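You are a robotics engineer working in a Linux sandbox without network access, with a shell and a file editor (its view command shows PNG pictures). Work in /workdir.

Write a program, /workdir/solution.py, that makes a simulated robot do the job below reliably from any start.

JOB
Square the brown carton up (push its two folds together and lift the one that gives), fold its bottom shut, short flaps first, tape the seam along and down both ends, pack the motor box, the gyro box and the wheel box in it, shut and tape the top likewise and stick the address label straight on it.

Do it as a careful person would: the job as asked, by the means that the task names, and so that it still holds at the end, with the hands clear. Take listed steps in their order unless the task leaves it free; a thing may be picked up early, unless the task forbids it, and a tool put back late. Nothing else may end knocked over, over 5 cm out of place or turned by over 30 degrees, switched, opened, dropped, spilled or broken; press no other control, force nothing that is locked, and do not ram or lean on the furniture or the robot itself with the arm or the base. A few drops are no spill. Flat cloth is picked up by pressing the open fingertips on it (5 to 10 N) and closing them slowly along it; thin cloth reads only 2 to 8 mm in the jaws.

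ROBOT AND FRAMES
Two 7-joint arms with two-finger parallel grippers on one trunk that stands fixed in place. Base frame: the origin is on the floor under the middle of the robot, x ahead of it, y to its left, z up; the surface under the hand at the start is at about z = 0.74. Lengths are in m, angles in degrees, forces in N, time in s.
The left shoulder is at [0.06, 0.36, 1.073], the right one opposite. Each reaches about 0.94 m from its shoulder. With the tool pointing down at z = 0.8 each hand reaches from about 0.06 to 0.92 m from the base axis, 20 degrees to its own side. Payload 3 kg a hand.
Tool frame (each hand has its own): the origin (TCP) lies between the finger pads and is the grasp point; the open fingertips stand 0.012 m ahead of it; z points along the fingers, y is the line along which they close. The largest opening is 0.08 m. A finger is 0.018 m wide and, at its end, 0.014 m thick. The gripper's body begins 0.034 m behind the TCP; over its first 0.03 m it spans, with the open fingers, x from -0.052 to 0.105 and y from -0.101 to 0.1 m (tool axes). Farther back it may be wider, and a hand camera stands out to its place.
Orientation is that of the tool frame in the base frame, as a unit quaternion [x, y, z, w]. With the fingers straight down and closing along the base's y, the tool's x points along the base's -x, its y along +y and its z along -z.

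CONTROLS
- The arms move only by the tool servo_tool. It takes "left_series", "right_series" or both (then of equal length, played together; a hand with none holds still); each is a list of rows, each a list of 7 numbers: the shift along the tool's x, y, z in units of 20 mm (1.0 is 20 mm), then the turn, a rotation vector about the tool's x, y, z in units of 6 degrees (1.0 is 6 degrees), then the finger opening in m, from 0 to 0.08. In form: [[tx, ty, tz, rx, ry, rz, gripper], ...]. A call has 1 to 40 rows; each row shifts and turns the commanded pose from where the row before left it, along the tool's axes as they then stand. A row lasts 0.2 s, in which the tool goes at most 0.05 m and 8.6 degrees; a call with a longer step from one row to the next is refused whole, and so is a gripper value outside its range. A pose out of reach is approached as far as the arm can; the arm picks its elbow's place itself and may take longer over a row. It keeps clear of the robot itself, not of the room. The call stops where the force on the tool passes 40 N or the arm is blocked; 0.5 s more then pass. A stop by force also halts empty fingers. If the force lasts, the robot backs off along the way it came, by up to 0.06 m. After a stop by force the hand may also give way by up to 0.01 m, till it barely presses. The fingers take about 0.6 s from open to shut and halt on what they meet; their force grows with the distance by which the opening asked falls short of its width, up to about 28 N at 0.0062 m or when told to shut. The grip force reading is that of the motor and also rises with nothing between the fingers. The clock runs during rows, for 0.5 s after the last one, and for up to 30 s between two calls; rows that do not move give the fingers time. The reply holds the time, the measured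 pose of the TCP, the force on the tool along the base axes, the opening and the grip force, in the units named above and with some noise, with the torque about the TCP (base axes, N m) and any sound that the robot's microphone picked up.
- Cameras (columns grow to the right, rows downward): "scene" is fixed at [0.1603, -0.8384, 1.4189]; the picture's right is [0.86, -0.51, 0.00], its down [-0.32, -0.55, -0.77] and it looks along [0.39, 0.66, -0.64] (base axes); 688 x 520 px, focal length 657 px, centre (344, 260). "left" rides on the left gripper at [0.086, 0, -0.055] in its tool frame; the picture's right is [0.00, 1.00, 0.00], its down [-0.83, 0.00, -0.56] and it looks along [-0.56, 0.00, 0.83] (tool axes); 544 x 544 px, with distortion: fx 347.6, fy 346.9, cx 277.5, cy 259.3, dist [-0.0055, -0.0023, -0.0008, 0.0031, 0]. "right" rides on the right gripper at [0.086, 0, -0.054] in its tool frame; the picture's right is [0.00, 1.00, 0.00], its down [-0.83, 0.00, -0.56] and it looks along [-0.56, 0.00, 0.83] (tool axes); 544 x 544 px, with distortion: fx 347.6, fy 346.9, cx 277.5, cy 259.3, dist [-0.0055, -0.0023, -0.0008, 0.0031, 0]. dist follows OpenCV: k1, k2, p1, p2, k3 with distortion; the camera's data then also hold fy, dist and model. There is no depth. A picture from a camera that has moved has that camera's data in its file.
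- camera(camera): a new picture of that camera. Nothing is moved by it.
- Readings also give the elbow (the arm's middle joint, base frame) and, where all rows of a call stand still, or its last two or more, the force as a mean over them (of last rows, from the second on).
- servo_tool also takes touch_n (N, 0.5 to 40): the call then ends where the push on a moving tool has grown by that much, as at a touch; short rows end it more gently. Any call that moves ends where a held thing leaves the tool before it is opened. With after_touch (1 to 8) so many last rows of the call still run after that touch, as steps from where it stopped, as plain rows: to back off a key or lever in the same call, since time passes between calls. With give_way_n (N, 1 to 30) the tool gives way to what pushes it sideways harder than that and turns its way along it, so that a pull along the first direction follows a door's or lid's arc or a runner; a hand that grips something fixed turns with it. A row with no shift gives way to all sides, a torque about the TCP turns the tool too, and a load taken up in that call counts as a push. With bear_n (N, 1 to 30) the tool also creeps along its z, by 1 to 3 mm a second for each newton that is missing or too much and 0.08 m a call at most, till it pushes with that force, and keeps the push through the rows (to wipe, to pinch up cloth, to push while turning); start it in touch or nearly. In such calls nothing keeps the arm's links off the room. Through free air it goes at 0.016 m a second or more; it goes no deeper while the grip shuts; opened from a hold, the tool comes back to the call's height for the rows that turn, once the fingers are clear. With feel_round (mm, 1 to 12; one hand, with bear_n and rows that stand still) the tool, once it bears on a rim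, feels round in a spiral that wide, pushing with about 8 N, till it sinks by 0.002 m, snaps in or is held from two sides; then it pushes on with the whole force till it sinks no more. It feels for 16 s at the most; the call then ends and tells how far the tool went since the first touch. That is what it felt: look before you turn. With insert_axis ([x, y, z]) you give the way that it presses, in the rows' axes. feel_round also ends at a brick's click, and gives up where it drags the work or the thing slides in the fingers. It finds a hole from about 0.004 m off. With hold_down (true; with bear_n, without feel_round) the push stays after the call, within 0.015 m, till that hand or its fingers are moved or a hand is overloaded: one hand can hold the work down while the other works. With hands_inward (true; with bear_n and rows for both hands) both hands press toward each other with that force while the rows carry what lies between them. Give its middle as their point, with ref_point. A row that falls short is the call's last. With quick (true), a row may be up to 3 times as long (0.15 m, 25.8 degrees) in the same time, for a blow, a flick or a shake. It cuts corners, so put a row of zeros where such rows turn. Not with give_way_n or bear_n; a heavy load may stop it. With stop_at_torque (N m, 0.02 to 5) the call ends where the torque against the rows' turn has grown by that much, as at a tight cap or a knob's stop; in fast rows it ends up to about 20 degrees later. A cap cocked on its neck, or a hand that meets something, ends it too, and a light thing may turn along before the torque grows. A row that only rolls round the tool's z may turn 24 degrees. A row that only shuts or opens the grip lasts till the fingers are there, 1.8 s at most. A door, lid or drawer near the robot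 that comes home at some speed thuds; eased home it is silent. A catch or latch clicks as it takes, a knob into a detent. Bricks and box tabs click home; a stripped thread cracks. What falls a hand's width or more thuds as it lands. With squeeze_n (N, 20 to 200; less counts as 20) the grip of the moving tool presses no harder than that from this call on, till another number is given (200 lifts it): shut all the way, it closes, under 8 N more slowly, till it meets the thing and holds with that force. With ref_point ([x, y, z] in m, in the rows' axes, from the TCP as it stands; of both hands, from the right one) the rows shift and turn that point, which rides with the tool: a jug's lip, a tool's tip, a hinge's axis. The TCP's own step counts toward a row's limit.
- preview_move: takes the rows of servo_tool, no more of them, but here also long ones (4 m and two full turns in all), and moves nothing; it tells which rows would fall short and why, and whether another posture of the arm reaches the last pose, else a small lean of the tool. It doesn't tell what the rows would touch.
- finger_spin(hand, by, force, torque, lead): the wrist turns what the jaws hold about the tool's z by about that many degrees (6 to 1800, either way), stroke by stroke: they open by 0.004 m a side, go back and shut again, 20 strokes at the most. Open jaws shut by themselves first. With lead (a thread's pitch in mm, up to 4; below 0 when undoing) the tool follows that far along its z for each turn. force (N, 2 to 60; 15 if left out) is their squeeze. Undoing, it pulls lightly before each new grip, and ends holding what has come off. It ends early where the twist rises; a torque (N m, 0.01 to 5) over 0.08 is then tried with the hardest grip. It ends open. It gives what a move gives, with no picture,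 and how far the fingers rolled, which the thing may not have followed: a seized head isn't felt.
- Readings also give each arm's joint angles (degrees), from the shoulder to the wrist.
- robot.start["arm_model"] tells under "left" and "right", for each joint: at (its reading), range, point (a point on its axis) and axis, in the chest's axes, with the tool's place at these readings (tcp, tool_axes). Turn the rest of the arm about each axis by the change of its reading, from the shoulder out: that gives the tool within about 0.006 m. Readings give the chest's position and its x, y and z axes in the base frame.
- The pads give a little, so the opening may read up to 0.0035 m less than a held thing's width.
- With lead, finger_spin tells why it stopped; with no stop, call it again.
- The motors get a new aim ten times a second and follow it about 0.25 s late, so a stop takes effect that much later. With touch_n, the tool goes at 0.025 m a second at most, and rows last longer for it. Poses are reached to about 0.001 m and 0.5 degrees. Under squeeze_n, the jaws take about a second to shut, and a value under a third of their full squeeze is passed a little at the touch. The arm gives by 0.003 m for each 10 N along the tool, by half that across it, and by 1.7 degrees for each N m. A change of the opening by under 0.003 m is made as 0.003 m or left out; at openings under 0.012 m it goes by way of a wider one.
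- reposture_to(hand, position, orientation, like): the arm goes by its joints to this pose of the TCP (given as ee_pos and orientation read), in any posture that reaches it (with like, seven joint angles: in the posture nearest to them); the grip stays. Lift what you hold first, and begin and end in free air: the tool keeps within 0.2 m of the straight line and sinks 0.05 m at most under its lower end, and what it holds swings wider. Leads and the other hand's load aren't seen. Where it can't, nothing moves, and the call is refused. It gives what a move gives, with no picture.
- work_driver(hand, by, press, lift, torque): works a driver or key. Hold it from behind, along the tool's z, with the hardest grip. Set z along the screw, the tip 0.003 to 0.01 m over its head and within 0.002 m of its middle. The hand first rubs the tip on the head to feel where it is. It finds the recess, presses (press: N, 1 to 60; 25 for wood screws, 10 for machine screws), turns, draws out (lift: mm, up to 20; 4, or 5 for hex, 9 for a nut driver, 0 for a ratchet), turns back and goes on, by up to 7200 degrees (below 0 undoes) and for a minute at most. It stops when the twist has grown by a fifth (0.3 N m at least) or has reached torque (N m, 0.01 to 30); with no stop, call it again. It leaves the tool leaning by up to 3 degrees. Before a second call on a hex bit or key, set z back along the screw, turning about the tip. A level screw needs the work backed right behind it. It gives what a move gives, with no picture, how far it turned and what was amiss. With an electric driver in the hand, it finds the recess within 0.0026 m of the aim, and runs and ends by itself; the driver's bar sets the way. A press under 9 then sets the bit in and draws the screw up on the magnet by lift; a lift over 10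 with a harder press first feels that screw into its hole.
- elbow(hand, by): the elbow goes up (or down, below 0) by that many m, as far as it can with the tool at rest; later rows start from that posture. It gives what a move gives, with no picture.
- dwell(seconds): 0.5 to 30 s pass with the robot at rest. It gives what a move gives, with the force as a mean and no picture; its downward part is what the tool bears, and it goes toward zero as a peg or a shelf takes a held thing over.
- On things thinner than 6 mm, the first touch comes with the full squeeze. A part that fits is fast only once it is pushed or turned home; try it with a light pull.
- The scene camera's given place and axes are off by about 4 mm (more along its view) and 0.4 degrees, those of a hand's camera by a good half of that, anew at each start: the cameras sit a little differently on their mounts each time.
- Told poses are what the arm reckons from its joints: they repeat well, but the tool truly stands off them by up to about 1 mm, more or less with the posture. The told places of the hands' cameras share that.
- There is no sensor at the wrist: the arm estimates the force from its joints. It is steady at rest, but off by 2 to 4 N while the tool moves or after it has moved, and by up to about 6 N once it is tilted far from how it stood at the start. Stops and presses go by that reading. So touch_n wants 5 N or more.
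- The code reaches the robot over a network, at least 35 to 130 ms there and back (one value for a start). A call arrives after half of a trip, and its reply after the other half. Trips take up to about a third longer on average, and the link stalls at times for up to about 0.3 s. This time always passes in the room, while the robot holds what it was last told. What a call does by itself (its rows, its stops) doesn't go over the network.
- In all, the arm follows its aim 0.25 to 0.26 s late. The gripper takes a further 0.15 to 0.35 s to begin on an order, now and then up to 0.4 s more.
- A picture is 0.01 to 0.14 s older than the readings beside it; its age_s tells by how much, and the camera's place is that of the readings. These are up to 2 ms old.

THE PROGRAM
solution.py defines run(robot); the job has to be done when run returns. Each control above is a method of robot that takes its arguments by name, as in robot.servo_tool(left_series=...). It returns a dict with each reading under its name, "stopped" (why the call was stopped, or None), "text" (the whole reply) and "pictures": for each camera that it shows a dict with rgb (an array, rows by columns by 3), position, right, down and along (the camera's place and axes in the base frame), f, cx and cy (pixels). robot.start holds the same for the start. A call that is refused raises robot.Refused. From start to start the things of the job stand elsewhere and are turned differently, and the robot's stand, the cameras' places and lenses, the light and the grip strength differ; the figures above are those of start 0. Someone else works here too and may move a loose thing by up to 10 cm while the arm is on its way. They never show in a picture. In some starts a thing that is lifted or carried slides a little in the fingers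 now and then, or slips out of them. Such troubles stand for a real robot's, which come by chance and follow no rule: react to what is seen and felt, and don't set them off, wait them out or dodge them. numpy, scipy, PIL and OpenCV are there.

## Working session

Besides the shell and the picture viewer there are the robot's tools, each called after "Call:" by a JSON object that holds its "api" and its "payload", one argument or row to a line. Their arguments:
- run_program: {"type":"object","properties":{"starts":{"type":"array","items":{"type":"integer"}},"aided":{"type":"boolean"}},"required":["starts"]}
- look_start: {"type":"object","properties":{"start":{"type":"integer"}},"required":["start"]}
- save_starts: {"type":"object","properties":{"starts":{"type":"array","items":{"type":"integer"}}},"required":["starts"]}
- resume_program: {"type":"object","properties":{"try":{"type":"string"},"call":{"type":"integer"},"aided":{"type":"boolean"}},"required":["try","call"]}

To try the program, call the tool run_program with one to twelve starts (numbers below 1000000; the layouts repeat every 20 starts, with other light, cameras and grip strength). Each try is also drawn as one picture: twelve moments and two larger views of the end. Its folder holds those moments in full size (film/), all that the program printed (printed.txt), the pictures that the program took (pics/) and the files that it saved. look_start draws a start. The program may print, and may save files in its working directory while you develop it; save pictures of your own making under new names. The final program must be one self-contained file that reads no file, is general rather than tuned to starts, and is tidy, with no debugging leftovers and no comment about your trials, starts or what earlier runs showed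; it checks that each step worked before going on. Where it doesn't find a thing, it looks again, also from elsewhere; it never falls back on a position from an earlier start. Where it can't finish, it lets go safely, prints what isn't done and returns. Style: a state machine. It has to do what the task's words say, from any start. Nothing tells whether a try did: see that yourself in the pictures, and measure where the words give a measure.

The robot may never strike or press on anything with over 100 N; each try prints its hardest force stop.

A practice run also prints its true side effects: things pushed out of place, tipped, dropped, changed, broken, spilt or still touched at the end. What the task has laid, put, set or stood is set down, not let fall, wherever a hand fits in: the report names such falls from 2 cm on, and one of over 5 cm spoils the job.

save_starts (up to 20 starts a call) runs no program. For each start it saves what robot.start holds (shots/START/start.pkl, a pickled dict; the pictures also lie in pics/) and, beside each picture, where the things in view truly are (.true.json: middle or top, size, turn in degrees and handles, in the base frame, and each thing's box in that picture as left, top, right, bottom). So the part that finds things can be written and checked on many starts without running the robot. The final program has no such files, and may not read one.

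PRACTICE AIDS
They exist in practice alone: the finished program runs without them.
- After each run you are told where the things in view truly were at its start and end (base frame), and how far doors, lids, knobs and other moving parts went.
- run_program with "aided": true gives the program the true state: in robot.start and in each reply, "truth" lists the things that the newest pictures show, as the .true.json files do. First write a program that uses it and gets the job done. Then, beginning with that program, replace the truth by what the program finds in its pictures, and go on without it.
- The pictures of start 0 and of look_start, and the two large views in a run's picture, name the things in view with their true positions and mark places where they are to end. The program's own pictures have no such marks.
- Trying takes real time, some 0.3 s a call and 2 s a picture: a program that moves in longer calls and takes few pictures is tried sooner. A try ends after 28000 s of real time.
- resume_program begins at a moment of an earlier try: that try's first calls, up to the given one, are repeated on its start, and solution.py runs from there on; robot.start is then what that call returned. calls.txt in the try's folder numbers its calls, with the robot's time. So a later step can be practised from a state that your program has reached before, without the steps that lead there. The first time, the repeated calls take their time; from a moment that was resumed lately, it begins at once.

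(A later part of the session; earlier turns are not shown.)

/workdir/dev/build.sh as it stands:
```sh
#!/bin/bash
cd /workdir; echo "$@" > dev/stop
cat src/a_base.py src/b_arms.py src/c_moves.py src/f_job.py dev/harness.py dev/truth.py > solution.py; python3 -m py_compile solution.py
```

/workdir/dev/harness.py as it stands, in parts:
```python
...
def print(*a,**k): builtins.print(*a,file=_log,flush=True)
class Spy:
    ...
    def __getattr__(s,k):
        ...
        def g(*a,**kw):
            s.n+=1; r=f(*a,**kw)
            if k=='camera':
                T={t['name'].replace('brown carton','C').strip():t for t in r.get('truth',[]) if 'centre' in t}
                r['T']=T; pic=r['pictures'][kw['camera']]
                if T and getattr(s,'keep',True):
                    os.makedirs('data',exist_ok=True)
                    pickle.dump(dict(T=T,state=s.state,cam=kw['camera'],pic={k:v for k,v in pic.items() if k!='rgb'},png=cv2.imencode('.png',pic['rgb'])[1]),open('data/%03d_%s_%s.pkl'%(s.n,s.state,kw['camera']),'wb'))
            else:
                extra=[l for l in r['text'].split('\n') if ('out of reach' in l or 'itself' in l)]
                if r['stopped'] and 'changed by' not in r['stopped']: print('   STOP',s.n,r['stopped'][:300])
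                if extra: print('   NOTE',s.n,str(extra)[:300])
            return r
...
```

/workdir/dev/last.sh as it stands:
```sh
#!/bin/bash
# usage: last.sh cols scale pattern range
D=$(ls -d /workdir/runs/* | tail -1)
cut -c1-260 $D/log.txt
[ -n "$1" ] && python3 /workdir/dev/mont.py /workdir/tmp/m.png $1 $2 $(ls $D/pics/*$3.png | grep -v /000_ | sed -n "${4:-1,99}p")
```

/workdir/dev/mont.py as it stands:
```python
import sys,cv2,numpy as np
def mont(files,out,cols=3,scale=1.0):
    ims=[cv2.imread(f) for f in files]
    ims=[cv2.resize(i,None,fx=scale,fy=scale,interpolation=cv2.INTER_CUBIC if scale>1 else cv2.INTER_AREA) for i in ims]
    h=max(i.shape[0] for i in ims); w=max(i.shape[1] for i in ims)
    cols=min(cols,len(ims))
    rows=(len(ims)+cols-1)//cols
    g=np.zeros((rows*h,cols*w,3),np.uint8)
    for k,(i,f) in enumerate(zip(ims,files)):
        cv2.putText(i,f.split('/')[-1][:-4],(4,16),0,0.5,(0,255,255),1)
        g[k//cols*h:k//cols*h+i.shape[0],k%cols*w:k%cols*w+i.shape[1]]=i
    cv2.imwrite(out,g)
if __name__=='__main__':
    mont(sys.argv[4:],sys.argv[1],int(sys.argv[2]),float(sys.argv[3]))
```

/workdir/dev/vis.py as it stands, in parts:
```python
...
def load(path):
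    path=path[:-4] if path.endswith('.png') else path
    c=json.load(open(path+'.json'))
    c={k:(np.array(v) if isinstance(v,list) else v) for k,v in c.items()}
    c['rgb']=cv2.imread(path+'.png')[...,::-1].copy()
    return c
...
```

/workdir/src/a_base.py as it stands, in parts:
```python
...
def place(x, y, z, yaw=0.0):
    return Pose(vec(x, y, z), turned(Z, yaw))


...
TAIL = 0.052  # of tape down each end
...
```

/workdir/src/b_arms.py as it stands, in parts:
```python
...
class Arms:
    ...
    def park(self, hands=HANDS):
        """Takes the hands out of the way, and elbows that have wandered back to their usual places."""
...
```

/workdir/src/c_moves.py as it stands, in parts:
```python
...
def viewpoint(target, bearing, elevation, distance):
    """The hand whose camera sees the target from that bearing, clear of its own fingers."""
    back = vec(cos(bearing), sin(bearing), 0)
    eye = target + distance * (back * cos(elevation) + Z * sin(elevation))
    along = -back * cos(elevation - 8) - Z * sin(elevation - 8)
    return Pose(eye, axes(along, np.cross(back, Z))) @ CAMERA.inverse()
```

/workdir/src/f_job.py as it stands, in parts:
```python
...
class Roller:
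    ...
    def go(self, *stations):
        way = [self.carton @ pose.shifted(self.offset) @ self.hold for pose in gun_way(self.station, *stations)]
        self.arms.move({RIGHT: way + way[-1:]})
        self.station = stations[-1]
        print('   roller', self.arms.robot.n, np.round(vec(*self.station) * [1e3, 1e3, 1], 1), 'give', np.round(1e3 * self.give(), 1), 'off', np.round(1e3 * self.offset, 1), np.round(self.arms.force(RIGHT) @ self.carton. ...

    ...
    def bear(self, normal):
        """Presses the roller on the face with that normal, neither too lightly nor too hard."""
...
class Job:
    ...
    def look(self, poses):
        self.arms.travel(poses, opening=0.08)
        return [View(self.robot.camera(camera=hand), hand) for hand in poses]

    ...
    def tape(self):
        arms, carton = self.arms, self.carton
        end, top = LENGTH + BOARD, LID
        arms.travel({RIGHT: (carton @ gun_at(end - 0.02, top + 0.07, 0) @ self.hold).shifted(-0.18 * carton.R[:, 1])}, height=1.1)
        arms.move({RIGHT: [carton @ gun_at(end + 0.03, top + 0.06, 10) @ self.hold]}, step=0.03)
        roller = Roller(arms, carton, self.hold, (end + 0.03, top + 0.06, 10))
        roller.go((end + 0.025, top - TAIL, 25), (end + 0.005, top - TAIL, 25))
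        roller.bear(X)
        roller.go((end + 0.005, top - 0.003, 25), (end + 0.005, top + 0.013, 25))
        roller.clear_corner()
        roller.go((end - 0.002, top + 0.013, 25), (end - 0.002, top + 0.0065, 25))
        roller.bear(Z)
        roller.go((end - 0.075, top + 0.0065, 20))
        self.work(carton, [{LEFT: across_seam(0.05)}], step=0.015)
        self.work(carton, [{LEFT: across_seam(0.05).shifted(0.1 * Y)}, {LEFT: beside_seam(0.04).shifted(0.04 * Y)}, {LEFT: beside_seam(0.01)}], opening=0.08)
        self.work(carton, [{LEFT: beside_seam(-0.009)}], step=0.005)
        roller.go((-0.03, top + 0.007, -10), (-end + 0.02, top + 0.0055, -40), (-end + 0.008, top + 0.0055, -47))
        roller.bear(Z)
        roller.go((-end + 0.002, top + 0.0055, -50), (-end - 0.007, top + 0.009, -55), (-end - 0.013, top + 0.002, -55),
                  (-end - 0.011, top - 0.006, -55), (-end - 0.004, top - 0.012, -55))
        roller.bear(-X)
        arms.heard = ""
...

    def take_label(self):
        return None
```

```bash
cd /workdir; dev/build.sh take_label
```

```text
(no output)
```

Call:
{"api": "resume_program", "payload": {
  "try": "037_start6",
  "call": 215,
  "aided": true
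}}

```text
start 6: the program ran to its end; ended at 550 s after 94 calls; force stops 0; side effects: none; picture: runs/040_start6/film.png
truly, at the start (base frame, m): brown carton middle [0.498, -0.112, 0.742], turned -95.0 degrees; motor box middle [0.377, 0.095, 0.758], turned -157.0 degrees; brown carton inside top [0.46, -0.108, 0.811], turned -95.0 degrees; gyro box middle [0.496, 0.084, 0.753], turned 31.0 degrees; wheel box middle [0.512, 0.195, 0.755], turned -133.0 degrees; address label middle [0.63, 0.109, 0.815], turned -59.0 degrees; label feeder middle [0.663, 0.128, 0.777], turned -59.0 degrees; brown carton back wall middle [0.486, -0.246, 0.75], turned to 178.0 degrees (shut 90.0, open 0.0); brown carton right wall middle [0.483, -0.274, 0.744], turned to 2.0 degrees (shut 90.0, open 0.0); brown carton back bottom flap middle [0.407, -0.238, 0.75], turned to 0.0 degrees (shut 90.0, open 0.0); brown carton right bottom flap middle [0.408, -0.266, 0.744], turned to -0.0 degrees (shut 90.0, open 0.0); brown carton back top flap middle [0.564, -0.253, 0.75], turned to 0.0 degrees (shut 90.0, open 0.0); brown carton right top flap middle [0.558, -0.28, 0.744], turned to -0.0 degrees (shut 90.0, open 0.0); brown carton front bottom flap middle [0.42, -0.104, 0.742], turned to 0.0 degrees (shut 90.0, open 0.0); brown carton left wall middle [0.501, -0.084, 0.748], turned to 2.0 degrees (shut 90.0, open 0.0); brown carton front top flap middle [0.577, -0.119, 0.742], turned to 0.0 degrees (shut 90.0, open 0.0)
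truly, at the end (base frame, m): brown carton middle [0.486, -0.111, 0.786], turned 13.0 degrees; address label middle [0.63, 0.109, 0.815], turned -59.0 degrees; red tape gun middle [0.589, -0.448, 0.769], turned -9.0 degrees; new propeller middle [0.499, -0.56, 0.765], turned 0.0 degrees; brown carton back wall middle [0.52, -0.245, 0.786], turned to 91.7 degrees (shut 90.0, open 0.0); brown carton back top flap middle [0.512, -0.212, 0.831], turned to 90.3 degrees (shut 90.0, open 0.0); thick washer middle [0.404, -0.652, 0.751], turned 90.0 degrees; brown carton left top flap middle [0.442, -0.191, 0.827], turned to 90.0 degrees (shut 90.0, open 0.0); brown carton left wall middle [0.408, -0.199, 0.786], turned to 88.3 degrees (shut 90.0, open 0.0); knurled nut middle [0.404, -0.704, 0.753], turned 90.0 degrees; brown carton right top flap middle [0.564, -0.165, 0.827], turned to 90.0 degrees (shut 90.0, open 0.0); brown carton right wall middle [0.598, -0.157, 0.786], turned to 88.3 degrees (shut 90.0, open 0.0); brown carton front top flap middle [0.494, -0.144, 0.831], turned to 90.3 degrees (shut 90.0, open 0.0); broken propeller middle [0.721, -0.723, 0.745], turned -82.0 degrees; spinner cone middle [0.404, -0.764, 0.771], turned 90.0 degrees; label feeder middle [0.663, 0.128, 0.777], turned -59.0 degrees
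truly, parts that move: brown carton back wall turns from 90 (shut) to 0 (open) degrees: 178 at the start, 91.7 to 178 on the way, 91.7 at the end; brown carton right wall turns from 90 (shut) to 0 (open) degrees: 2 at the start, 2 to 88.3 on the way, 88.3 at the end; brown carton back bottom flap turns from 90 (shut) to 0 (open) degrees: 0 at the start, 0 to 90.1 on the way, 90 at the end; brown carton right bottom flap turns from 90 (shut) to 0 (open) degrees: -0 at the start, -0 to 89.9 on the way, 89.8 at the end; brown carton back top flap turns from 90 (shut) to 0 (open) degrees: 0 at the start, -47.1 to 90.4 on the way, 90.3 at the end; brown carton right top flap turns from 90 (shut) to 0 (open) degrees: -0 at the start, -0 to 101.2 on the way, 90 at the end; brown carton front bottom flap turns from 90 (shut) to 0 (open) degrees: 0 at the start, 0 to 90.3 on the way, 90 at the end; brown carton left wall turns from 90 (shut) to 0 (open) degrees: 2 at the start, 2 to 88.3 on the way, 88.3 at the end
```

```bash
cd /workdir; dev/last.sh
```

```text
resumed /workdir/runs/037_start6/ck_215_fold_top_shorts.pkl
   truth  bbf=90.1 btf=-47.1 fbf=90.3 ftf=-46.8 lbf=89.9 lw=88.2 rbf=89.9 | C [0.498, -0.103, 0.786] yaw 14.0 tilt 90
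   reposture left [43.7, -29.2, -24.2, 144.1, -12.8, 63.5, 28.0] 399.6
   -> [16.8, -26.6, 0.6, 144.3, 0.5, 62.3, 16.9] 401.2 time_s: 401.2
left_ee_pos: [0.4404, 0.2399, 1.08]
left_orientation: [0.002, 1.0, -0.001, -0.001]
left_ft_force: [0.1, 0.5, -0.3]
left_ft_torque: [-0.0
   reposture right [105.7, 48.9, -124.8, 140.9, 39.8, 76.2, -42.0] 401.2
   -> [-9.9, -25.6, 1.2, 143.6, 0.7, 61.8, -9.0] 405.6 time_s: 405.6
left_ee_pos: [0.4403, 0.2396, 1.0802]
left_orientation: [0.002, 1.0, -0.001, 0.0]
left_ft_force: [-0.8, 1.5, 0.6]
left_ft_torque: [-0.17
      l [ 17 -27   1 144   0  62  17] elbow [-0.    0.38  1.39]
      r [-10 -26   1 144   1  62  -9] elbow [-0.   -0.35  1.39]
      l [ 44  21  17 119 -46  24  19] elbow [0.18 0.21 1.34]
      r [  5  34  12  90  13  74 -90] elbow [ 0.3  -0.32  1.29]
  227 t=420  l[0.426 -0.190 0.831] F[1 1 6] g55.4 j4=112| r[0.609 -0.150 0.828] F[-2 -2 5] g55.4 j4=104|  bbf=90.1 btf=-46.9 fbf=90.2 ftf=-64.8 lbf=89.9 ltf=93.8 lw=88.2 rbf=89.9 rtf=100.7 | C [0.497, -0.103, 0.786] yaw 12.0 tilt 90
  231 t=427  l[0.425 -0.190 0.883] F[1 1 -0] g55.0 j4=115| r[0.609 -0.150 0.882] F[-1 -1 -1] g55.0 j4=104|  bbf=90 btf=-46.9 fbf=90.2 ftf=-46.8 lbf=89.9 ltf=54.2 lw=88.2 rbf=89.9 rtf=58.4 | C [0.497, -0.103, 0.786] yaw 12.0 tilt 90
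== fold_top_longs call 234 t=434
      l [ 13 -27   4 144   2  62  16] elbow [-0.01  0.37  1.39]
      r [  4  33  13  92  12  73 -90] elbow [ 0.3  -0.32  1.3 ]
   truth  bbf=90 btf=-46.9 fbf=90.2 ftf=-46.8 lbf=89.9 ltf=54.2 lw=88.2 rtf=58.4 | C [0.497, -0.103, 0.786] yaw 12.0 tilt 90
  242 t=443  l[0.508 -0.139 0.842] F[4 2 5] g79.2 j4=108| r[0.561 -0.295 0.854] F[-2 0 -0] g80.0 j4=132|  bbf=90 btf=-46.8 fbf=90.2 ftf=-46.7 lbf=89.9 ltf=90.3 lw=88.2 rbf=89.9 rtf=90.3 | C [0.484, -0.105, 0.786] yaw 15.0 tilt 90
  245 t=446  l[0.508 -0.138 0.842] F[2 4 6] g79.6 j4=108| r[0.554 -0.264 0.886] F[-1 -3 -2] g80.0 j4=134|  bbf=90 btf=-19.8 fbf=90.2 ftf=-46.7 ltf=90.8 lw=88.2 rtf=91.1 | C [0.483, -0.105, 0.786] yaw 15.0 tilt 89
  248 t=448  l[0.507 -0.138 0.842] F[2 4 5] g80.0 j4=108| r[0.548 -0.239 0.890] F[-1 -6 -1] g80.0 j4=134|  bbf=90 btf=9 fbf=90.2 ftf=-46.7 ltf=91.1 lw=88.2 rtf=91.6 | C [0.483, -0.105, 0.786] yaw 15.0 tilt 89
  251 t=449  l[0.507 -0.138 0.842] F[1 4 6] g80.0 j4=108| r[0.545 -0.224 0.886] F[-1 -6 -0] g80.0 j4=135|  bbf=90 btf=27.9 fbf=90.2 ftf=-46.7 ltf=91 lw=88.2 rtf=91.4 | C [0.483, -0.105, 0.786] yaw 15.0 tilt 89
  254 t=451  l[0.507 -0.138 0.842] F[1 4 6] g80.0 j4=108| r[0.542 -0.209 0.874] F[-1 -6 3] g80.0 j4=135|  bbf=90 btf=49.8 fbf=90.2 ftf=-46.7 ltf=90.9 lw=88.2 rtf=91.2 | C [0.483, -0.105, 0.786] yaw 14.0 tilt 90
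  257 t=453  l[0.502 -0.119 0.934] F[0 2 0] g80.0 j4=112| r[0.542 -0.207 0.874] F[-1 -4 4] g80.0 j4=134|  bbf=90 btf=48.2 fbf=90.2 ftf=-46.7 lbf=89.8 ltf=84.9 lw=88.2 rbf=89.8 rtf=87.9 | C [0.483, -0.102, 0.786] yaw 15.0 tilt 90
  260 t=457  l[0.466 -0.044 0.848] F[1 2 -0] g80.0 j4=134| r[0.542 -0.207 0.874] F[-1 -3 3] g80.0 j4=135|  bbf=90 btf=54.5 fbf=90.2 ftf=-46.8 ltf=85.8 lw=88.2 | C [0.486, -0.111, 0.786] yaw 13.0 tilt 90
  263 t=460  l[0.473 -0.079 0.886] F[0 3 -1] g80.0 j4=128| r[0.542 -0.207 0.874] F[-0 -3 3] g80.0 j4=135|  bbf=90 btf=54.6 fbf=90.1 ftf=-22.3 ltf=85.8 lw=88.2 | C [0.486, -0.111, 0.786] yaw 13.0 tilt 90
  266 t=462  l[0.478 -0.102 0.890] F[2 4 1] g80.0 j4=124| r[0.542 -0.207 0.874] F[-0 -3 3] g80.0 j4=135|  bbf=90 btf=54.8 fbf=90.1 ftf=4.5 ltf=85.8 lw=88.2 | C [0.486, -0.111, 0.786] yaw 12.0 tilt 90
  269 t=464  l[0.486 -0.134 0.875] F[1 6 4] g80.0 j4=118| r[0.542 -0.207 0.874] F[0 -2 4] g80.0 j4=135|  bbf=90 btf=55.1 fbf=90.1 ftf=46.4 ltf=87.7 lw=88.3 | C [0.487, -0.111, 0.786] yaw 12.0 tilt 90
  272 t=466  l[0.489 -0.147 0.849] F[3 -3 8] g80.0 j4=116| r[0.540 -0.197 0.847] F[-1 -3 7] g80.0 j4=134|  bbf=90 btf=90 fbf=90.1 ftf=86.1 ltf=89.7 lw=88.3 rtf=89.7 | C [0.487, -0.111, 0.786] yaw 12.0 tilt 90
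  276 t=474  l[0.481 -0.115 0.967] F[0 3 -1] g80.0 j4=122| r[0.545 -0.227 0.967] F[-1 -0 -1] g80.0 j4=134|  bbf=90 btf=50.3 fbf=90.1 ftf=48.1 ltf=87.8 lw=88.3 rtf=87.9 | C [0.486, -0.111, 0.786] yaw 12.0 tilt 90
== take_gun call 277 t=475
      l [ 28  16  20 122  14  25 -43] elbow [0.19 0.26 1.36]
      r [  10    2    0  134   30   50 -113] elbow [ 0.15 -0.34  1.39]
   truth  bbf=90 btf=50.3 fbf=90.1 ftf=48.1 lbf=89.7 ltf=87.8 lw=88.3 rtf=87.9 | C [0.486, -0.111, 0.786] yaw 12.0 tilt 90
   truth  bbf=90 btf=50.3 fbf=90.1 ftf=48.1 ltf=87.8 lw=88.3 rtf=87.9 | C [0.486, -0.111, 0.786] yaw 12.0 tilt 90
   gun [0.589, -0.45, 0.769] -9.0 0
== tape call 287 t=491
      l [ 55  35  -5 113 -53   5  66] elbow [0.21 0.16 1.29]
      r [-19  18   7 140  -5  22   1] elbow [ 0.23 -0.41  1.35]
   roller 290 [103.5  -5.5  25. ] give [ 6.9  2.1 -3.3] off [0. 0. 0.] [ 5. -0. -6.] 0.0218 rip
   roller 291 [103.5  59.5  25. ] give [-1.7  1.9 -0.8] off [0. 0. 0.] [-2. -1. -7.] 0.0218 riprip, snap, rip, rip
   roller 292 [96.5 53.  25. ] give [-3.7  2.2  3.3] off [0. 0. 0.] [-1. -1.  2.] 0.0218 riprip, snap, rip, rip
   roller 293 [96.5 53.  25. ] give [-5.2  2.6  4.7] off [ 0.   0.  -1.5] [-1. -1.  4.] 0.0218 riprip, snap, rip, rip
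   roller 294 [23.5 53.  20. ] give [-5.9  2.7  4.6] off [ 0.   0.  -1.5] [-2. -1.  2.] 0.0218 riprip, snap, rip, riprip, rip
   roller 298 [-90.5  52.  -47. ] give [2.6 2.4 4.7] off [ 0.   0.  -1.5] [-1. -1.  2.] 0.0218  riprip, riprip, rip, rip, rip
   roller 299 [-102.5   34.5  -55. ] give [-7.5  2.6 -4.8] off [ 0.   0.  -1.5] [-9. -0. -6.] 0.0218 prip, riprip, rip, rip, riprip
   roller 300 [-102.5   -5.5  -46. ] give [-6.3  2.5 -3. ] off [ 0.   0.  -1.5] [-6. -1. -7.] 0.0222 rip, snap, rip
   roller 301 [-98.5 126.5   0. ] give [-1.1  2.  -1. ] off [ 0.   0.  -1.5] [-1. -0. -7.] 0.0218 rip, snap, ripsnap
== put_gun_back call 303 t=535
      l [ -6  39  50 121 -43  12  -6] elbow [0.31 0.32 1.28]
      r [-20  -7  12 144  77 104  41] elbow [ 0.1  -0.36  1.4 ]
== take_label call 309 t=550
      l [-108   41  132  142  -31   70   43] elbow [0.07 0.53 1.35]
      r [-23  13  10 141  -5  26   1] elbow [ 0.2  -0.4   1.36]
```

View /workdir/runs/040_start6/film.png

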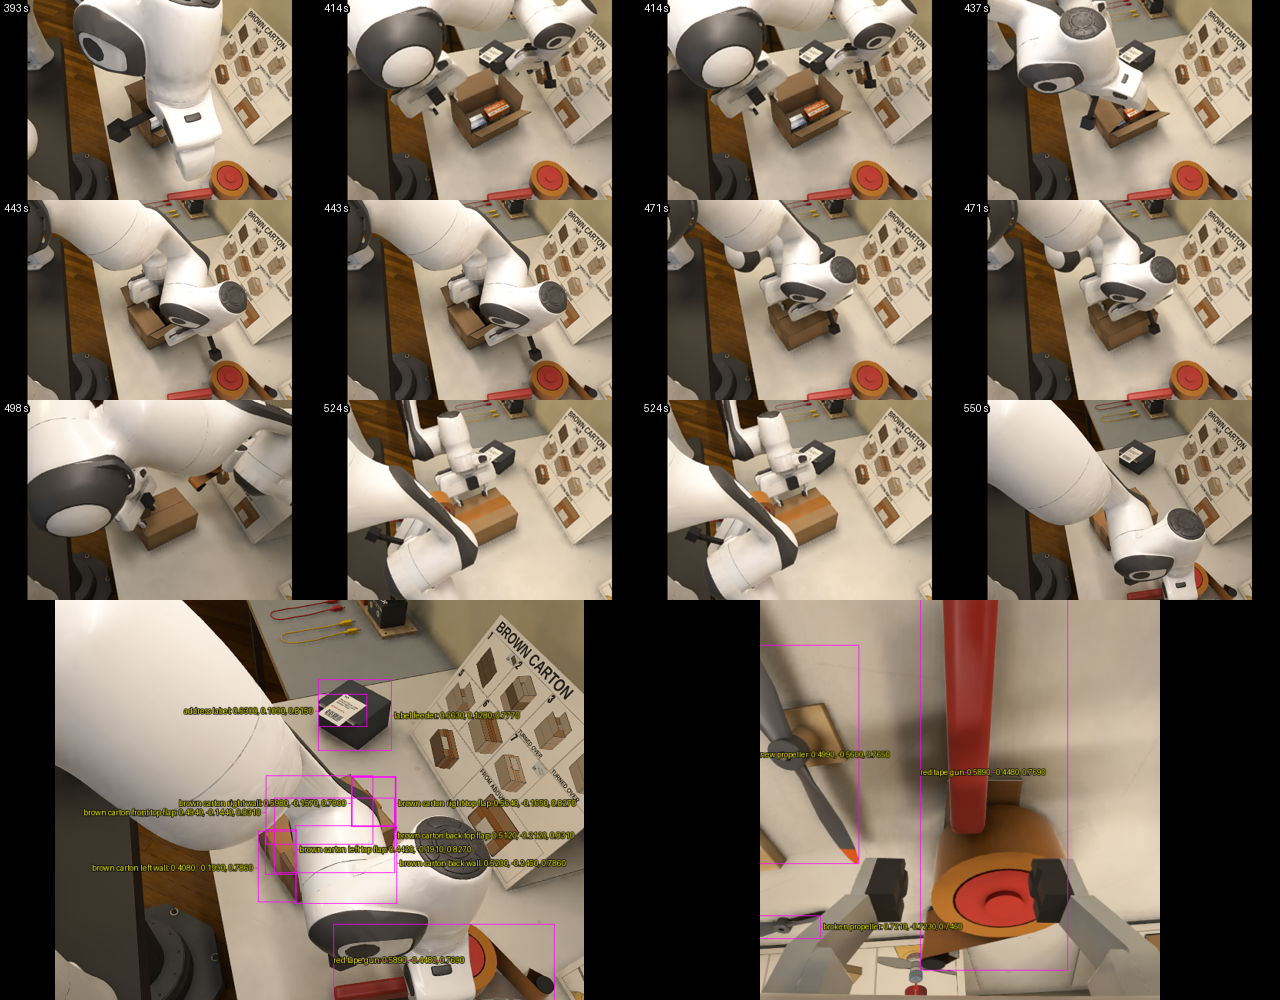

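```bash
cd /workdir; ls runs/040_start6 runs/040_start6/film; sed -n 285,305p runs/040_start6/calls.txt | cut -c1-250; cat runs/035_start6/log.txt | head -30 | cut -c1-220; cat runs/034_start6/log.txt | head -30 | cut -c1-220
```

```text
runs/040_start6:
calls.txt
ck_234_fold_top_longs.pkl
ck_277_take_gun.pkl
ck_287_tape.pkl
ck_303_put_gun_back.pkl
ck_309_take_label.pkl
data
film
film.png
log.txt
pics
printed.txt
solution.py

runs/040_start6/film:
00_393s.png
01_414s.png
02_414s.png
03_437s.png
04_443s.png
05_443s.png
06_471s.png
07_471s.png
08_498s.png
09_524s.png
10_524s.png
11_550s.png
285 488.2 s servo_tool
286 489.5 s servo_tool
287 490.6 s dwell
288 495.8 s servo_tool
289 497.8 s servo_tool
290 502.5 s servo_tool
291 505.3 s servo_tool
292 506.5 s servo_tool
293 507.5 s servo_tool
294 510.5 s servo_tool
295 512.1 s servo_tool
296 514.8 s servo_tool
297 516.2 s servo_tool
298 521.5 s servo_tool
299 524.1 s servo_tool
300 526.7 s servo_tool
301 532.7 s servo_tool
302 533.7 s servo_tool
303 534.8 s dwell
304 537.1 s servo_tool
305 543.4 s servo_tool
resumed /workdir/runs/032_start6/ck_100_tape.pkl
   roller 103 [103.5  -5.5  25. ] give [ 5.8  1.3 -2.3] off [0. 0. 0.] [ 5.  0. -6.] 0.0218 
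   roller 104 [103.5  59.5  25. ] give [-2.6  0.2  0.4] off [0. 0. 0.] [-2.  1. -6.] 0.0218 rip
   roller 105 [96.5 53.  25. ] give [-5.5  0.3  4.9] off [0. 0. 0.] [-1. -0.  2.] 0.0218 riprip
   roller 106 [23.5 53.  20. ] give [-6.1 -0.5  4.7] off [0. 0. 0.] [ 0. -0.  3.] 0.0218 ripriprip, rip
   roller 110 [-90.5  52.  -47. ] give [0.9 0.  5.1] off [0. 0. 0.] [-1. -2.  3.] 0.0218 ripriprip, riprip, rip, rip
   roller 111 [-102.5   34.5  -55. ] give [-7.7 -0.9 -5.1] off [0. 0. 0.] [-9. -2. -5.] 0.0218 ripriprip, riprip, rip, riprip
   roller 112 [-102.5   34.5  -55. ] give [-3.3 -1.2 -0.8] off [-4.6  0.   0. ] [-3. -2. -7.] 0.0218 ripriprip, riprip, rip, riprip
   roller 113 [-102.5   -5.5  -46. ] give [-3.2  0.3 -0.1] off [-4.6  0.   0. ] [-3. -1. -7.] 0.0218 
   roller 114 [-102.5   -5.5  -42. ] give [-3.2 -0.3 -0.2] off [-4.6  0.   0. ] [-3. -0. -7.] 0.0218 snap
   roller 115 [-98.5 126.5   0. ] give [-2.5 -0.8 -0.1] off [-4.6  0.   0. ] [-3.  1. -6.] 0.0218 snap
== put_gun_back call 117 t=215
== turn_over call 123 t=228
   truth  bbf=90.5 fbf=90.4 lbf=91.8 lw=88.2 rbf=97.6 | C [0.513, -0.101, 0.853] yaw -164.0 tilt 90
  127 t=236  l[0.494 -0.046 0.951] F[1 1 -1] g60.1 j4=130| r[0.563 -0.291 0.951] F[-2 -1 -1] g60.1 j4=126| 
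  130 t=240  l[0.507 -0.086 0.851] F[-2 14 2] g60.1 j4=120| r[0.552 -0.252 0.851] F[3 -11 -1] g60.1 j4=129|  bbf=90.5 fbf=90.4 lbf=91.7 lw=88.2 rbf=97.6 | C [0.514, -0.101, 0.853] yaw -164.0 tilt 90
  132 t=242  l[0.499 -0.088 0.958] F[-2 13 0] g60.1 j4=126| r[0.539 -0.255 0.958] F[3 -12 -1] g60.1 j4=133|  bbf=90.5 fbf=90.4 lbf=91.4 lw=88.2 rbf=97.6 | C [0.506, -0.103, 0.959] yaw -166.0 tilt 90
  134 t=244  l[0.500 -0.090 0.946] F[-3 14 -1] g60.1 j4=127| r[0.538 -0.253 0.946] F[1 -14 -2] g60.1 j4=126|  bbf=90.5 fbf=90.4 lbf=91.2 lw=88.2 rbf=97.6 | C [0.506, -0.103, 0.958] yaw -166.0 tilt 90
  136 t=248  l[0.488 -0.093 0.958] F[-4 14 -4] g60.1 j4=126| r[0.527 -0.256 0.959] F[0 -12 -0] g60.1 j4=126|  bbf=90.4 fbf=90.4 lbf=90.7 lw=88.2 rbf=96.3 | C [0.503, -0.103, 0.956] yaw -57.0 tilt 91
[[-33.1, 60.4, 74.0, 125.5, 122.0, 29.1, -102.5], [103.8, -60.3, -111.7, 125.8, 29.4, 70.0, -36.0]]
  138 t=252  l[0.498 -0.091 0.971] F[-6 11 -1] g60.5 j4=121| r[0.540 -0.253 0.971] F[4 -11 -2] g60.1 j4=123|  bbf=90.4 fbf=90.4 lbf=90.3 lw=88.2 rbf=95.1 | C [0.499, -0.105, 0.959] yaw 14.0 tilt 90
[[-37.4, 81.8, 83.0, 120.7, 123.2, 12.5, -28.9], [114.9, -44.1, -122.5, 122.9, 46.0, 79.4, 44.2]]
  140 t=254  l[0.499 -0.088 0.979] F[-4 12 -0] g60.1 j4=110| r[0.540 -0.255 0.979] F[4 -11 -3] g60.1 j4=128|  bbf=90.4 fbf=90.4 lbf=90 lw=88.2 rbf=95.1 | C [0.5, -0.105, 0.96] yaw 13.0 tilt 90
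  142 t=257  l[0.499 -0.088 0.828] F[-3 14 -1] g60.1 j4=110| r[0.540 -0.255 0.829] F[2 -10 -2] g60.1 j4=127|  bbf=90.3 fbf=90.4 lbf=90 lw=88.2 rbf=95.1 | C [0.5, -0.105, 0.808] yaw 14.0 tilt 90
  144 t=258  l[0.499 -0.088 0.807] F[-4 15 -1] g60.1 j4=110| r[0.540 -0.255 0.808] F[4 -12 -2] g60.1 j4=126|  bbf=90.3 fbf=90.3 lbf=90 lw=88.2 rbf=95.1 | C [0.5, -0.105, 0.788] yaw 14.0 tilt 90
   truth  bbf=90.3 fbf=90.3 lbf=90 lw=88.2 rbf=95 | C [0.499, -0.104, 0.786] yaw 14.0 tilt 90
== splay call 150 t=272
resumed /workdir/runs/033_start6/ck_115_tape2.pkl
116 [-30.   53.5 -10. ] roller [-30.3   0.3  57.8] F [ 0.4 -0.6  7.6] M [ 0.83  0.14 -0.5 ] g21.8 lFz 24 rip, rip
117 [-78.5  51.5 -40. ] roller [-75.4   0.3  57.1] F [-0.7  0.3  4.4] M [ 0.79 -0.53 -0.41] g21.8 lFz 24 rip
118 [-96.5  51.5 -50. ] roller [-94.5  -0.1  56.5] F [-0.3 -0.2  3.6] M [ 0.55 -0.58 -0.47] g21.8 lFz 24 rip
119 [-104.5   54.5  -55. ] roller [-105.7    0.2   55.1] F [-1.6 -0.1 -6.5] M [ 0.78  0.39 -0.81] g21.8 lFz 25 
120 [-109.5   48.5  -55. ] roller [-110.3   -1.    48.3] F [-1.  -0.  -5.7] M [ 0.81  0.61 -0.45] g21.8 lFz 24 
121 [-107.5   40.5  -55. ] roller [-110.8   -0.5   39.8] F [-3.   0.1 -5.6] M [ 0.7   0.74 -0.61] g21.8 lFz 24 rip
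122 [-102.5   34.5  -55. ] roller [-108.4   -0.5   30.5] F [-7.3  0.5 -5.8] M [ 0.48  1.34 -0.41] g21.8 lFz 23 
123 [-101.5   21.5  -55. ] roller [-107.2   -0.2   18.2] F [-7.5 -0.8 -5.5] M [ 0.58  1.4  -0.54] g22.2 lFz 23 rip
124 [-101.5    6.5  -55. ] roller [-106.6   -0.1    3.6] F [-7.2 -1.1 -5.9] M [ 0.62  1.21 -0.67] g22.2 lFz 23 rip
125 [-101.5   -8.5  -55. ] roller [-106.6   -0.8  -11.4] F [-7.6 -0.  -6.4] M [ 0.67  1.4  -0.72] g22.2 lFz 23 
== tape3 call 126 t=222
127 [-101.5   -8.5  -50. ] roller [-106.3   -0.2  -10.8] F [-5.3 -0.4 -7.2] M [ 0.72  1.18 -0.81] g22.2 lFz 23 
128 [-101.5   -8.5  -45. ] roller [-106.1    0.1  -11.1] F [-6.7 -1.6 -6.9] M [ 0.76  1.12 -0.98] g22.2 lFz 24 
129 [-101.5   -8.5  -40. ] roller [-107.9    0.3  -11. ] F [-9.  -1.5 -6.6] M [ 0.66  1.4  -1.05] g22.2 lFz 23 snap
130 [-101.5   -8.5  -35. ] roller [-108.6    0.    -9.3] F [-12.3  -0.3  -1.4] M [ 0.55  1.3  -1.13] g22.2 lFz 23 
131 [-101.5   -8.5  -30. ] roller [-109.6    0.7   -7.8] F [-16.5  -1.4   5. ] M [ 0.56  1.45 -0.93] g22.6 lFz 22 
132 [-101.5   -8.5  -25. ] roller [-109.9    2.1   -5.8] F [-17.7  -0.8   9.1] M [ 0.49  1.41 -0.95] g23.4 lFz 22 
133 [-113.5   -8.5  -25. ] roller [-115.6   -0.4   -8.2] F [-3.1 -0.6 -5.5] M [ 0.93  0.66 -0.64] g22.2 lFz 23 
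134 [-128.5   -8.5  -25. ] roller [-129.    -0.9   -8.5] F [-1.   0.1 -6.6] M [ 0.68  0.41 -0.63] g21.8 lFz 23 
135 [-143.5   -8.5  -25. ] roller [-144.1   -0.5   -8.6] F [-1.7 -0.1 -6.4] M [ 0.87  0.48 -0.95] g21.8 lFz 23 
136 [-143.5   26.5  -20. ] roller [-144.2   -0.    26.7] F [-1.7 -0.  -5.6] M [ 0.56  0.34 -0.93] g21.8 lFz 23 
137 [-143.5   56.5  -20. ] roller [-143.5   -0.    56.5] F [-1.3 -0.6 -6.8] M [ 0.7   0.58 -0.8 ] g21.8 lFz 23 
138 [-143.5   86.5  -20. ] roller [-143.9   -0.2   86.2] F [-1.9 -0.8 -6.5] M [ 0.72  0.36 -0.91] g21.8 lFz 23 
139 [-143.5  116.5  -20. ] roller [-143.4   -0.3  115.9] F [-2.5 -1.2 -6.9] M [ 0.73  0.37 -0.86] g21.8 lFz 23 
140 [-143.5  116.5  -20. ] roller [-143.1   -0.2  115.8] F [-2.1 -1.3 -6.5] M [ 0.71  0.39 -0.87] g21.8 lFz 0 
== put_gun_back call 141 t=247
   truth  bbf=90.3 fbf=90.4 lbf=90 lw=88.3 rbf=97.5 | C [0.513, -0.099, 0.853] yaw -163.0 tilt 90
```

```bash
cd /workdir; python3 - <<'E'
s=open('src/f_job.py').read()
s=s.replace('''    def take_label(self):
        return None''','''    def take_label(self):
        arms = self.arms
        arms.park()
        c = self.carton
        for hand, bearing, el, x in ((RIGHT, c.yaw - 35, 35, 0.09), (LEFT, c.yaw + 170, 35, -0.09), (LEFT, c.yaw + 120, 70, 0)):
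            self.look({hand: viewpoint(c(x * X), bearing, el, 0.25)}); arms.park([hand])
        return None''')
open('src/f_job.py','w').write(s)
E
dev/build.sh
```

```text
(no output)
```

Call:
{"api": "resume_program", "payload": {
  "try": "040_start6",
  "call": 309,
  "aided": true
}}

```text
start 6: the program ran to its end; ended at 583 s after 11 calls; force stops 0; side effects: none; picture: runs/041_start6/film.png
truly, at the start (base frame, m): brown carton middle [0.498, -0.112, 0.742], turned -95.0 degrees; motor box middle [0.377, 0.095, 0.758], turned -157.0 degrees; brown carton inside top [0.46, -0.108, 0.811], turned -95.0 degrees; gyro box middle [0.496, 0.084, 0.753], turned 31.0 degrees; wheel box middle [0.512, 0.195, 0.755], turned -133.0 degrees; address label middle [0.63, 0.109, 0.815], turned -59.0 degrees; label feeder middle [0.663, 0.128, 0.777], turned -59.0 degrees; brown carton back wall middle [0.486, -0.246, 0.75], turned to 178.0 degrees (shut 90.0, open 0.0); brown carton right wall middle [0.483, -0.274, 0.744], turned to 2.0 degrees (shut 90.0, open 0.0); brown carton back bottom flap middle [0.407, -0.238, 0.75], turned to 0.0 degrees (shut 90.0, open 0.0); brown carton right bottom flap middle [0.408, -0.266, 0.744], turned to -0.0 degrees (shut 90.0, open 0.0); brown carton back top flap middle [0.564, -0.253, 0.75], turned to 0.0 degrees (shut 90.0, open 0.0); brown carton right top flap middle [0.558, -0.28, 0.744], turned to -0.0 degrees (shut 90.0, open 0.0); brown carton front bottom flap middle [0.42, -0.104, 0.742], turned to 0.0 degrees (shut 90.0, open 0.0); brown carton left wall middle [0.501, -0.084, 0.748], turned to 2.0 degrees (shut 90.0, open 0.0); brown carton front top flap middle [0.577, -0.119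, 0.742], turned to 0.0 degrees (shut 90.0, open 0.0)
truly, at the end (base frame, m): brown carton middle [0.486, -0.111, 0.786], turned 13.0 degrees; brown carton back top flap middle [0.512, -0.212, 0.831], turned to 90.3 degrees (shut 90.0, open 0.0); brown carton left top flap middle [0.442, -0.191, 0.827], turned to 90.0 degrees (shut 90.0, open 0.0); brown carton back wall middle [0.52, -0.245, 0.786], turned to 91.7 degrees (shut 90.0, open 0.0); new propeller middle [0.499, -0.56, 0.765], turned 0.0 degrees; red tape gun middle [0.589, -0.448, 0.769], turned -9.0 degrees; brown carton left wall middle [0.408, -0.199, 0.786], turned to 88.3 degrees (shut 90.0, open 0.0); brown carton front top flap middle [0.494, -0.144, 0.831], turned to 90.3 degrees (shut 90.0, open 0.0); brown carton right top flap middle [0.564, -0.165, 0.827], turned to 90.0 degrees (shut 90.0, open 0.0); thick washer middle [0.404, -0.652, 0.751], turned 90.0 degrees; brown carton right wall middle [0.598, -0.157, 0.786], turned to 88.3 degrees (shut 90.0, open 0.0); knurled nut middle [0.404, -0.704, 0.753], turned 90.0 degrees
truly, parts that move: brown carton back wall turns from 90 (shut) to 0 (open) degrees: 178 at the start, 91.7 to 178 on the way, 91.7 at the end; brown carton right wall turns from 90 (shut) to 0 (open) degrees: 2 at the start, 2 to 88.3 on the way, 88.3 at the end; brown carton back bottom flap turns from 90 (shut) to 0 (open) degrees: 0 at the start, 0 to 90.1 on the way, 90 at the end; brown carton right bottom flap turns from 90 (shut) to 0 (open) degrees: -0 at the start, -0 to 89.9 on the way, 89.7 at the end; brown carton back top flap turns from 90 (shut) to 0 (open) degrees: 0 at the start, -47.1 to 90.4 on the way, 90.3 at the end; brown carton right top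 flap turns from 90 (shut) to 0 (open) degrees: -0 at the start, -0 to 101.2 on the way, 90 at the end; brown carton front bottom flap turns from 90 (shut) to 0 (open) degrees: 0 at the start, 0 to 90.3 on the way, 90 at the end; brown carton left wall turns from 90 (shut) to 0 (open) degrees: 2 at the start, 2 to 88.3 on the way, 88.3 at the end
```

```bash
cd /workdir; dev/last.sh 3 1
```

```text
resumed /workdir/runs/040_start6/ck_309_take_label.pkl
   reposture left [-107.6, 40.6, 132.1, 142.4, -30.8, 70.5, 43.4] 551.8
   -> [16.8, -26.4, 0.7, 144.1, 0.3, 62.4, 17.2] 556.7 time_s: 556.7
left_ee_pos: [0.4408, 0.2397, 1.0801]
left_orientation: [0.001, 1.0, 0.0, -0.001]
left_ft_force: [2.2, 0.2, 0.2]
left_ft_torque: [-0.01,
```

View /workdir/tmp/m.png

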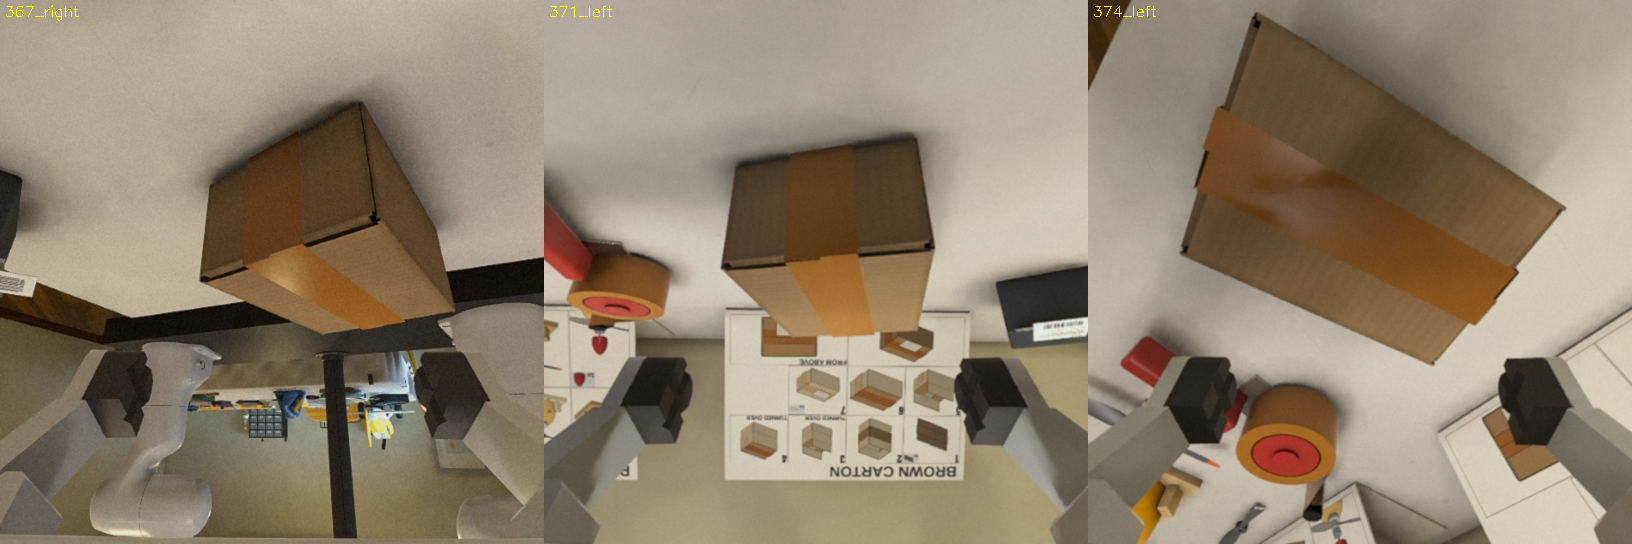

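```bash
cd /workdir; python3 - <<'E'
s=open('dev/harness.py').read()
s=s.replace("""                if extra: print""","""                snd=[r[k] for k in r if 'heard' in k and r[k]]
                if snd and getattr(s,'sounds',True): print('   SOUND',s.n,snd)
                if extra: print""")
open('dev/harness.py','w').write(s)
s=open('src/f_job.py').read()
open('tmp/f_job_keep.py','w').write(s)
s=s.replace('''        roller.go((end + 0.025, top - TAIL, 25), (end + 0.005, top - TAIL, 25))
        roller.bear(X)
        roller.go((end + 0.005, top - 0.003, 25), (end + 0.005, top + 0.013, 25))
''','''        roller.go((end + 0.025, top - TAIL, 25))
        for x in (0.015, 0.011, 0.008, 0.005): roller.go((end + x, top - TAIL, 25))
        roller.bear(X)
        for z in (-0.04, -0.03, -0.02, -0.01, -0.003, 0.005, 0.013): roller.go((end + 0.005, top + z, 25))
''').replace("        roller.go((end - 0.075, top + 0.0065, 20))\n","        roller.go((end - 0.075, top + 0.0065, 20)); return None\n")
open('src/f_job.py','w').write(s)
E
dev/build.sh; cp tmp/f_job_keep.py src/f_job.py
```

```text
(no output)
```

Call:
{"api": "resume_program", "payload": {
  "try": "040_start6",
  "call": 287,
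  "aided": true
}}

```text
start 6: the program ran to its end; ended at 519 s after 17 calls; force stops 0; side effects: parcel back top is still touched; parcel front top is still touched; parcel gun is still touched; picture: runs/042_start6/film.png
truly, at the start (base frame, m): brown carton middle [0.498, -0.112, 0.742], turned -95.0 degrees; motor box middle [0.377, 0.095, 0.758], turned -157.0 degrees; brown carton inside top [0.46, -0.108, 0.811], turned -95.0 degrees; gyro box middle [0.496, 0.084, 0.753], turned 31.0 degrees; wheel box middle [0.512, 0.195, 0.755], turned -133.0 degrees; address label middle [0.63, 0.109, 0.815], turned -59.0 degrees; label feeder middle [0.663, 0.128, 0.777], turned -59.0 degrees; brown carton back wall middle [0.486, -0.246, 0.75], turned to 178.0 degrees (shut 90.0, open 0.0); brown carton right wall middle [0.483, -0.274, 0.744], turned to 2.0 degrees (shut 90.0, open 0.0); brown carton back bottom flap middle [0.407, -0.238, 0.75], turned to 0.0 degrees (shut 90.0, open 0.0); brown carton right bottom flap middle [0.408, -0.266, 0.744], turned to -0.0 degrees (shut 90.0, open 0.0); brown carton back top flap middle [0.564, -0.253, 0.75], turned to 0.0 degrees (shut 90.0, open 0.0); brown carton right top flap middle [0.558, -0.28, 0.744], turned to -0.0 degrees (shut 90.0, open 0.0); brown carton front bottom flap middle [0.42, -0.104, 0.742], turned to 0.0 degrees (shut 90.0, open 0.0); brown carton left wall middle [0.501, -0.084, 0.748], turned to 2.0 degrees (shut 90.0, open 0.0); brown carton front top flap middle [0.577, -0.119, 0.742], turned to 0.0 degrees (shut 90.0, open 0.0)
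truly, at the end (base frame, m): brown carton middle [0.486, -0.111, 0.786], turned 12.0 degrees; motor box middle [0.462, -0.191, 0.765], turned -167.0 degrees; brown carton inside top [0.501, -0.179, 0.748], turned 12.0 degrees; wheel box middle [0.549, -0.173, 0.788], turned 13.0 degrees; address label middle [0.63, 0.109, 0.815], turned -59.0 degrees; brown carton left top flap middle [0.442, -0.191, 0.827], turned to 90.0 degrees (shut 90.0, open 0.0); brown carton back top flap middle [0.512, -0.212, 0.831], turned to 90.4 degrees (shut 90.0, open 0.0); brown carton front top flap middle [0.494, -0.145, 0.831], turned to 90.4 degrees (shut 90.0, open 0.0); brown carton left wall middle [0.409, -0.199, 0.786], turned to 88.3 degrees (shut 90.0, open 0.0); red tape gun middle [0.615, -0.151, 0.957], turned -168.0 degrees; brown carton left bottom flap middle [0.442, -0.191, 0.745], turned to 89.7 degrees (shut 90.0, open 0.0); brown carton back wall middle [0.52, -0.246, 0.786], turned to 91.7 degrees (shut 90.0, open 0.0); brown carton right top flap middle [0.564, -0.166, 0.827], turned to 90.0 degrees (shut 90.0, open 0.0); brown carton back bottom flap middle [0.513, -0.212, 0.742], turned to 90.1 degrees (shut 90.0, open 0.0); brown carton front bottom flap middle [0.494, -0.145, 0.742], turned to 90.1 degrees (shut 90.0, open 0.0); brown carton right bottom flap middle [0.564, -0.166, 0.745], turned to 89.7 degrees (shut 90.0, open 0.0)
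truly, parts that move: brown carton back wall turns from 90 (shut) to 0 (open) degrees: 178 at the start, 91.7 to 178 on the way, 91.7 at the end; brown carton right wall turns from 90 (shut) to 0 (open) degrees: 2 at the start, 2 to 88.3 on the way, 88.3 at the end; brown carton back bottom flap turns from 90 (shut) to 0 (open) degrees: 0 at the start, 0 to 90.1 on the way, 90.1 at the end; brown carton right bottom flap turns from 90 (shut) to 0 (open) degrees: -0 at the start, -0 to 89.9 on the way, 89.7 at the end; brown carton back top flap turns from 90 (shut) to 0 (open) degrees: 0 at the start, -47.1 to 90.4 on the way, 90.4 at the end; brown carton right top flap turns from 90 (shut) to 0 (open) degrees: -0 at the start, -0 to 101.2 on the way, 90 at the end; brown carton front bottom flap turns from 90 (shut) to 0 (open) degrees: 0 at the start, 0 to 90.3 on the way, 90.1 at the end; brown carton left wall turns from 90 (shut) to 0 (open) degrees: 2 at the start, 2 to 88.3 on the way, 88.3 at the end
```

```bash
cd /workdir; dev/last.sh
```

```text
resumed /workdir/runs/040_start6/ck_287_tape.pkl
   roller 290 [123.5  -5.5  25. ] give [ 0.1  1.6 -0.7] off [0. 0. 0.] [-2. -1. -5.] 0.0218 
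   roller 291 [113.5  -5.5  25. ] give [-0.2  1.3 -1.1] off [0. 0. 0.] [-2. -1. -6.] 0.0218 
   roller 292 [109.5  -5.5  25. ] give [ 2.5  1.7 -1.5] off [0. 0. 0.] [ 1. -1. -6.] 0.0218 
   SOUND 293 ['rip']
   roller 293 [106.5  -5.5  25. ] give [ 4.5  1.6 -2.5] off [0. 0. 0.] [ 4. -1. -6.] 0.0218 rip
   roller 294 [103.5  -5.5  25. ] give [ 6.4  1.4 -2.9] off [0. 0. 0.] [ 5. -1. -6.] 0.0218 rip
   SOUND 295 ['rip, snap, rip']
   roller 295 [103.5   6.5  25. ] give [ 6.   1.5 -3.2] off [0. 0. 0.] [ 3.  0. -7.] 0.0218 riprip, snap, rip
   SOUND 296 ['rip']
   roller 296 [103.5  16.5  25. ] give [ 5.9  1.2 -2.8] off [0. 0. 0.] [ 3.  0. -7.] 0.0222 riprip, snap, riprip
   roller 297 [103.5  26.5  25. ] give [ 5.5  1.5 -3.9] off [0. 0. 0.] [ 3.  0. -7.] 0.0222 riprip, snap, riprip
   SOUND 298 ['rip']
   roller 298 [103.5  36.5  25. ] give [ 5.4  1.5 -3.5] off [0. 0. 0.] [ 3.  1. -7.] 0.0222 riprip, snap, ripriprip
   roller 299 [103.5  43.5  25. ] give [ 5.   1.3 -3.9] off [0. 0. 0.] [ 4.  0. -7.] 0.0222 riprip, snap, ripriprip
   SOUND 300 ['rip']
   roller 300 [103.5  51.5  25. ] give [ 0.6  1.6 -0.7] off [0. 0. 0.] [ 1. -0. -6.] 0.0218 riprip, snap, ripripriprip
   roller 301 [103.5  59.5  25. ] give [-0.8  1.3 -0.4] off [0. 0. 0.] [-3. -0. -8.] 0.0218 riprip, snap, ripripriprip
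   roller 302 [96.5 53.  25. ] give [-3.6  1.1  3.3] off [0. 0. 0.] [ 0. -1. -0.] 0.0218 riprip, snap, ripripriprip
   roller 303 [96.5 53.  25. ] give [-3.8  1.3  4.4] off [ 0.   0.  -1.5] [ 1. -1.  2.] 0.0218 riprip, snap, ripripriprip
   SOUND 304 ['rip, rip']
   roller 304 [23.5 53.  20. ] give [-5.6  2.1  4.2] off [ 0.   0.  -1.5] [0. 0. 4.] 0.0218 ip, snap, ripripripriprip, rip
```

```bash
cd /workdir; python3 - <<'E'
s=open('src/f_job.py').read()
i=s.index('    def take_label(self):')
s=s[:i]+'''    def take_label(self):
        arms = self.arms
        arms.park()
        L = place(0.63, 0.109, 0.815, -59)
        for bearing, el, d in ((-149, 75, 0.2), (-149, 30, 0.22), (-200, 15, 0.25), (150, 25, 0.22)):
            try:
                self.look({LEFT: viewpoint(L.p, bearing, el, d)})
            except Trouble as t:
                print(t)
        return None
'''
open('src/f_job.py','w').write(s)
E
dev/build.sh; python3 - <<'E'
import json,glob
for s in (6,0,1,2):
    for t in json.load(open(glob.glob('/workdir/shots/%d/pics/*scene.true.json'%s)[0])):
        if 'label' in t['name']: print(s,t)
E
```

```text
Traceback (most recent call last):
  File "<stdin>", line 4, in <module>
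TypeError: string indices must be integers, not 'str'
```

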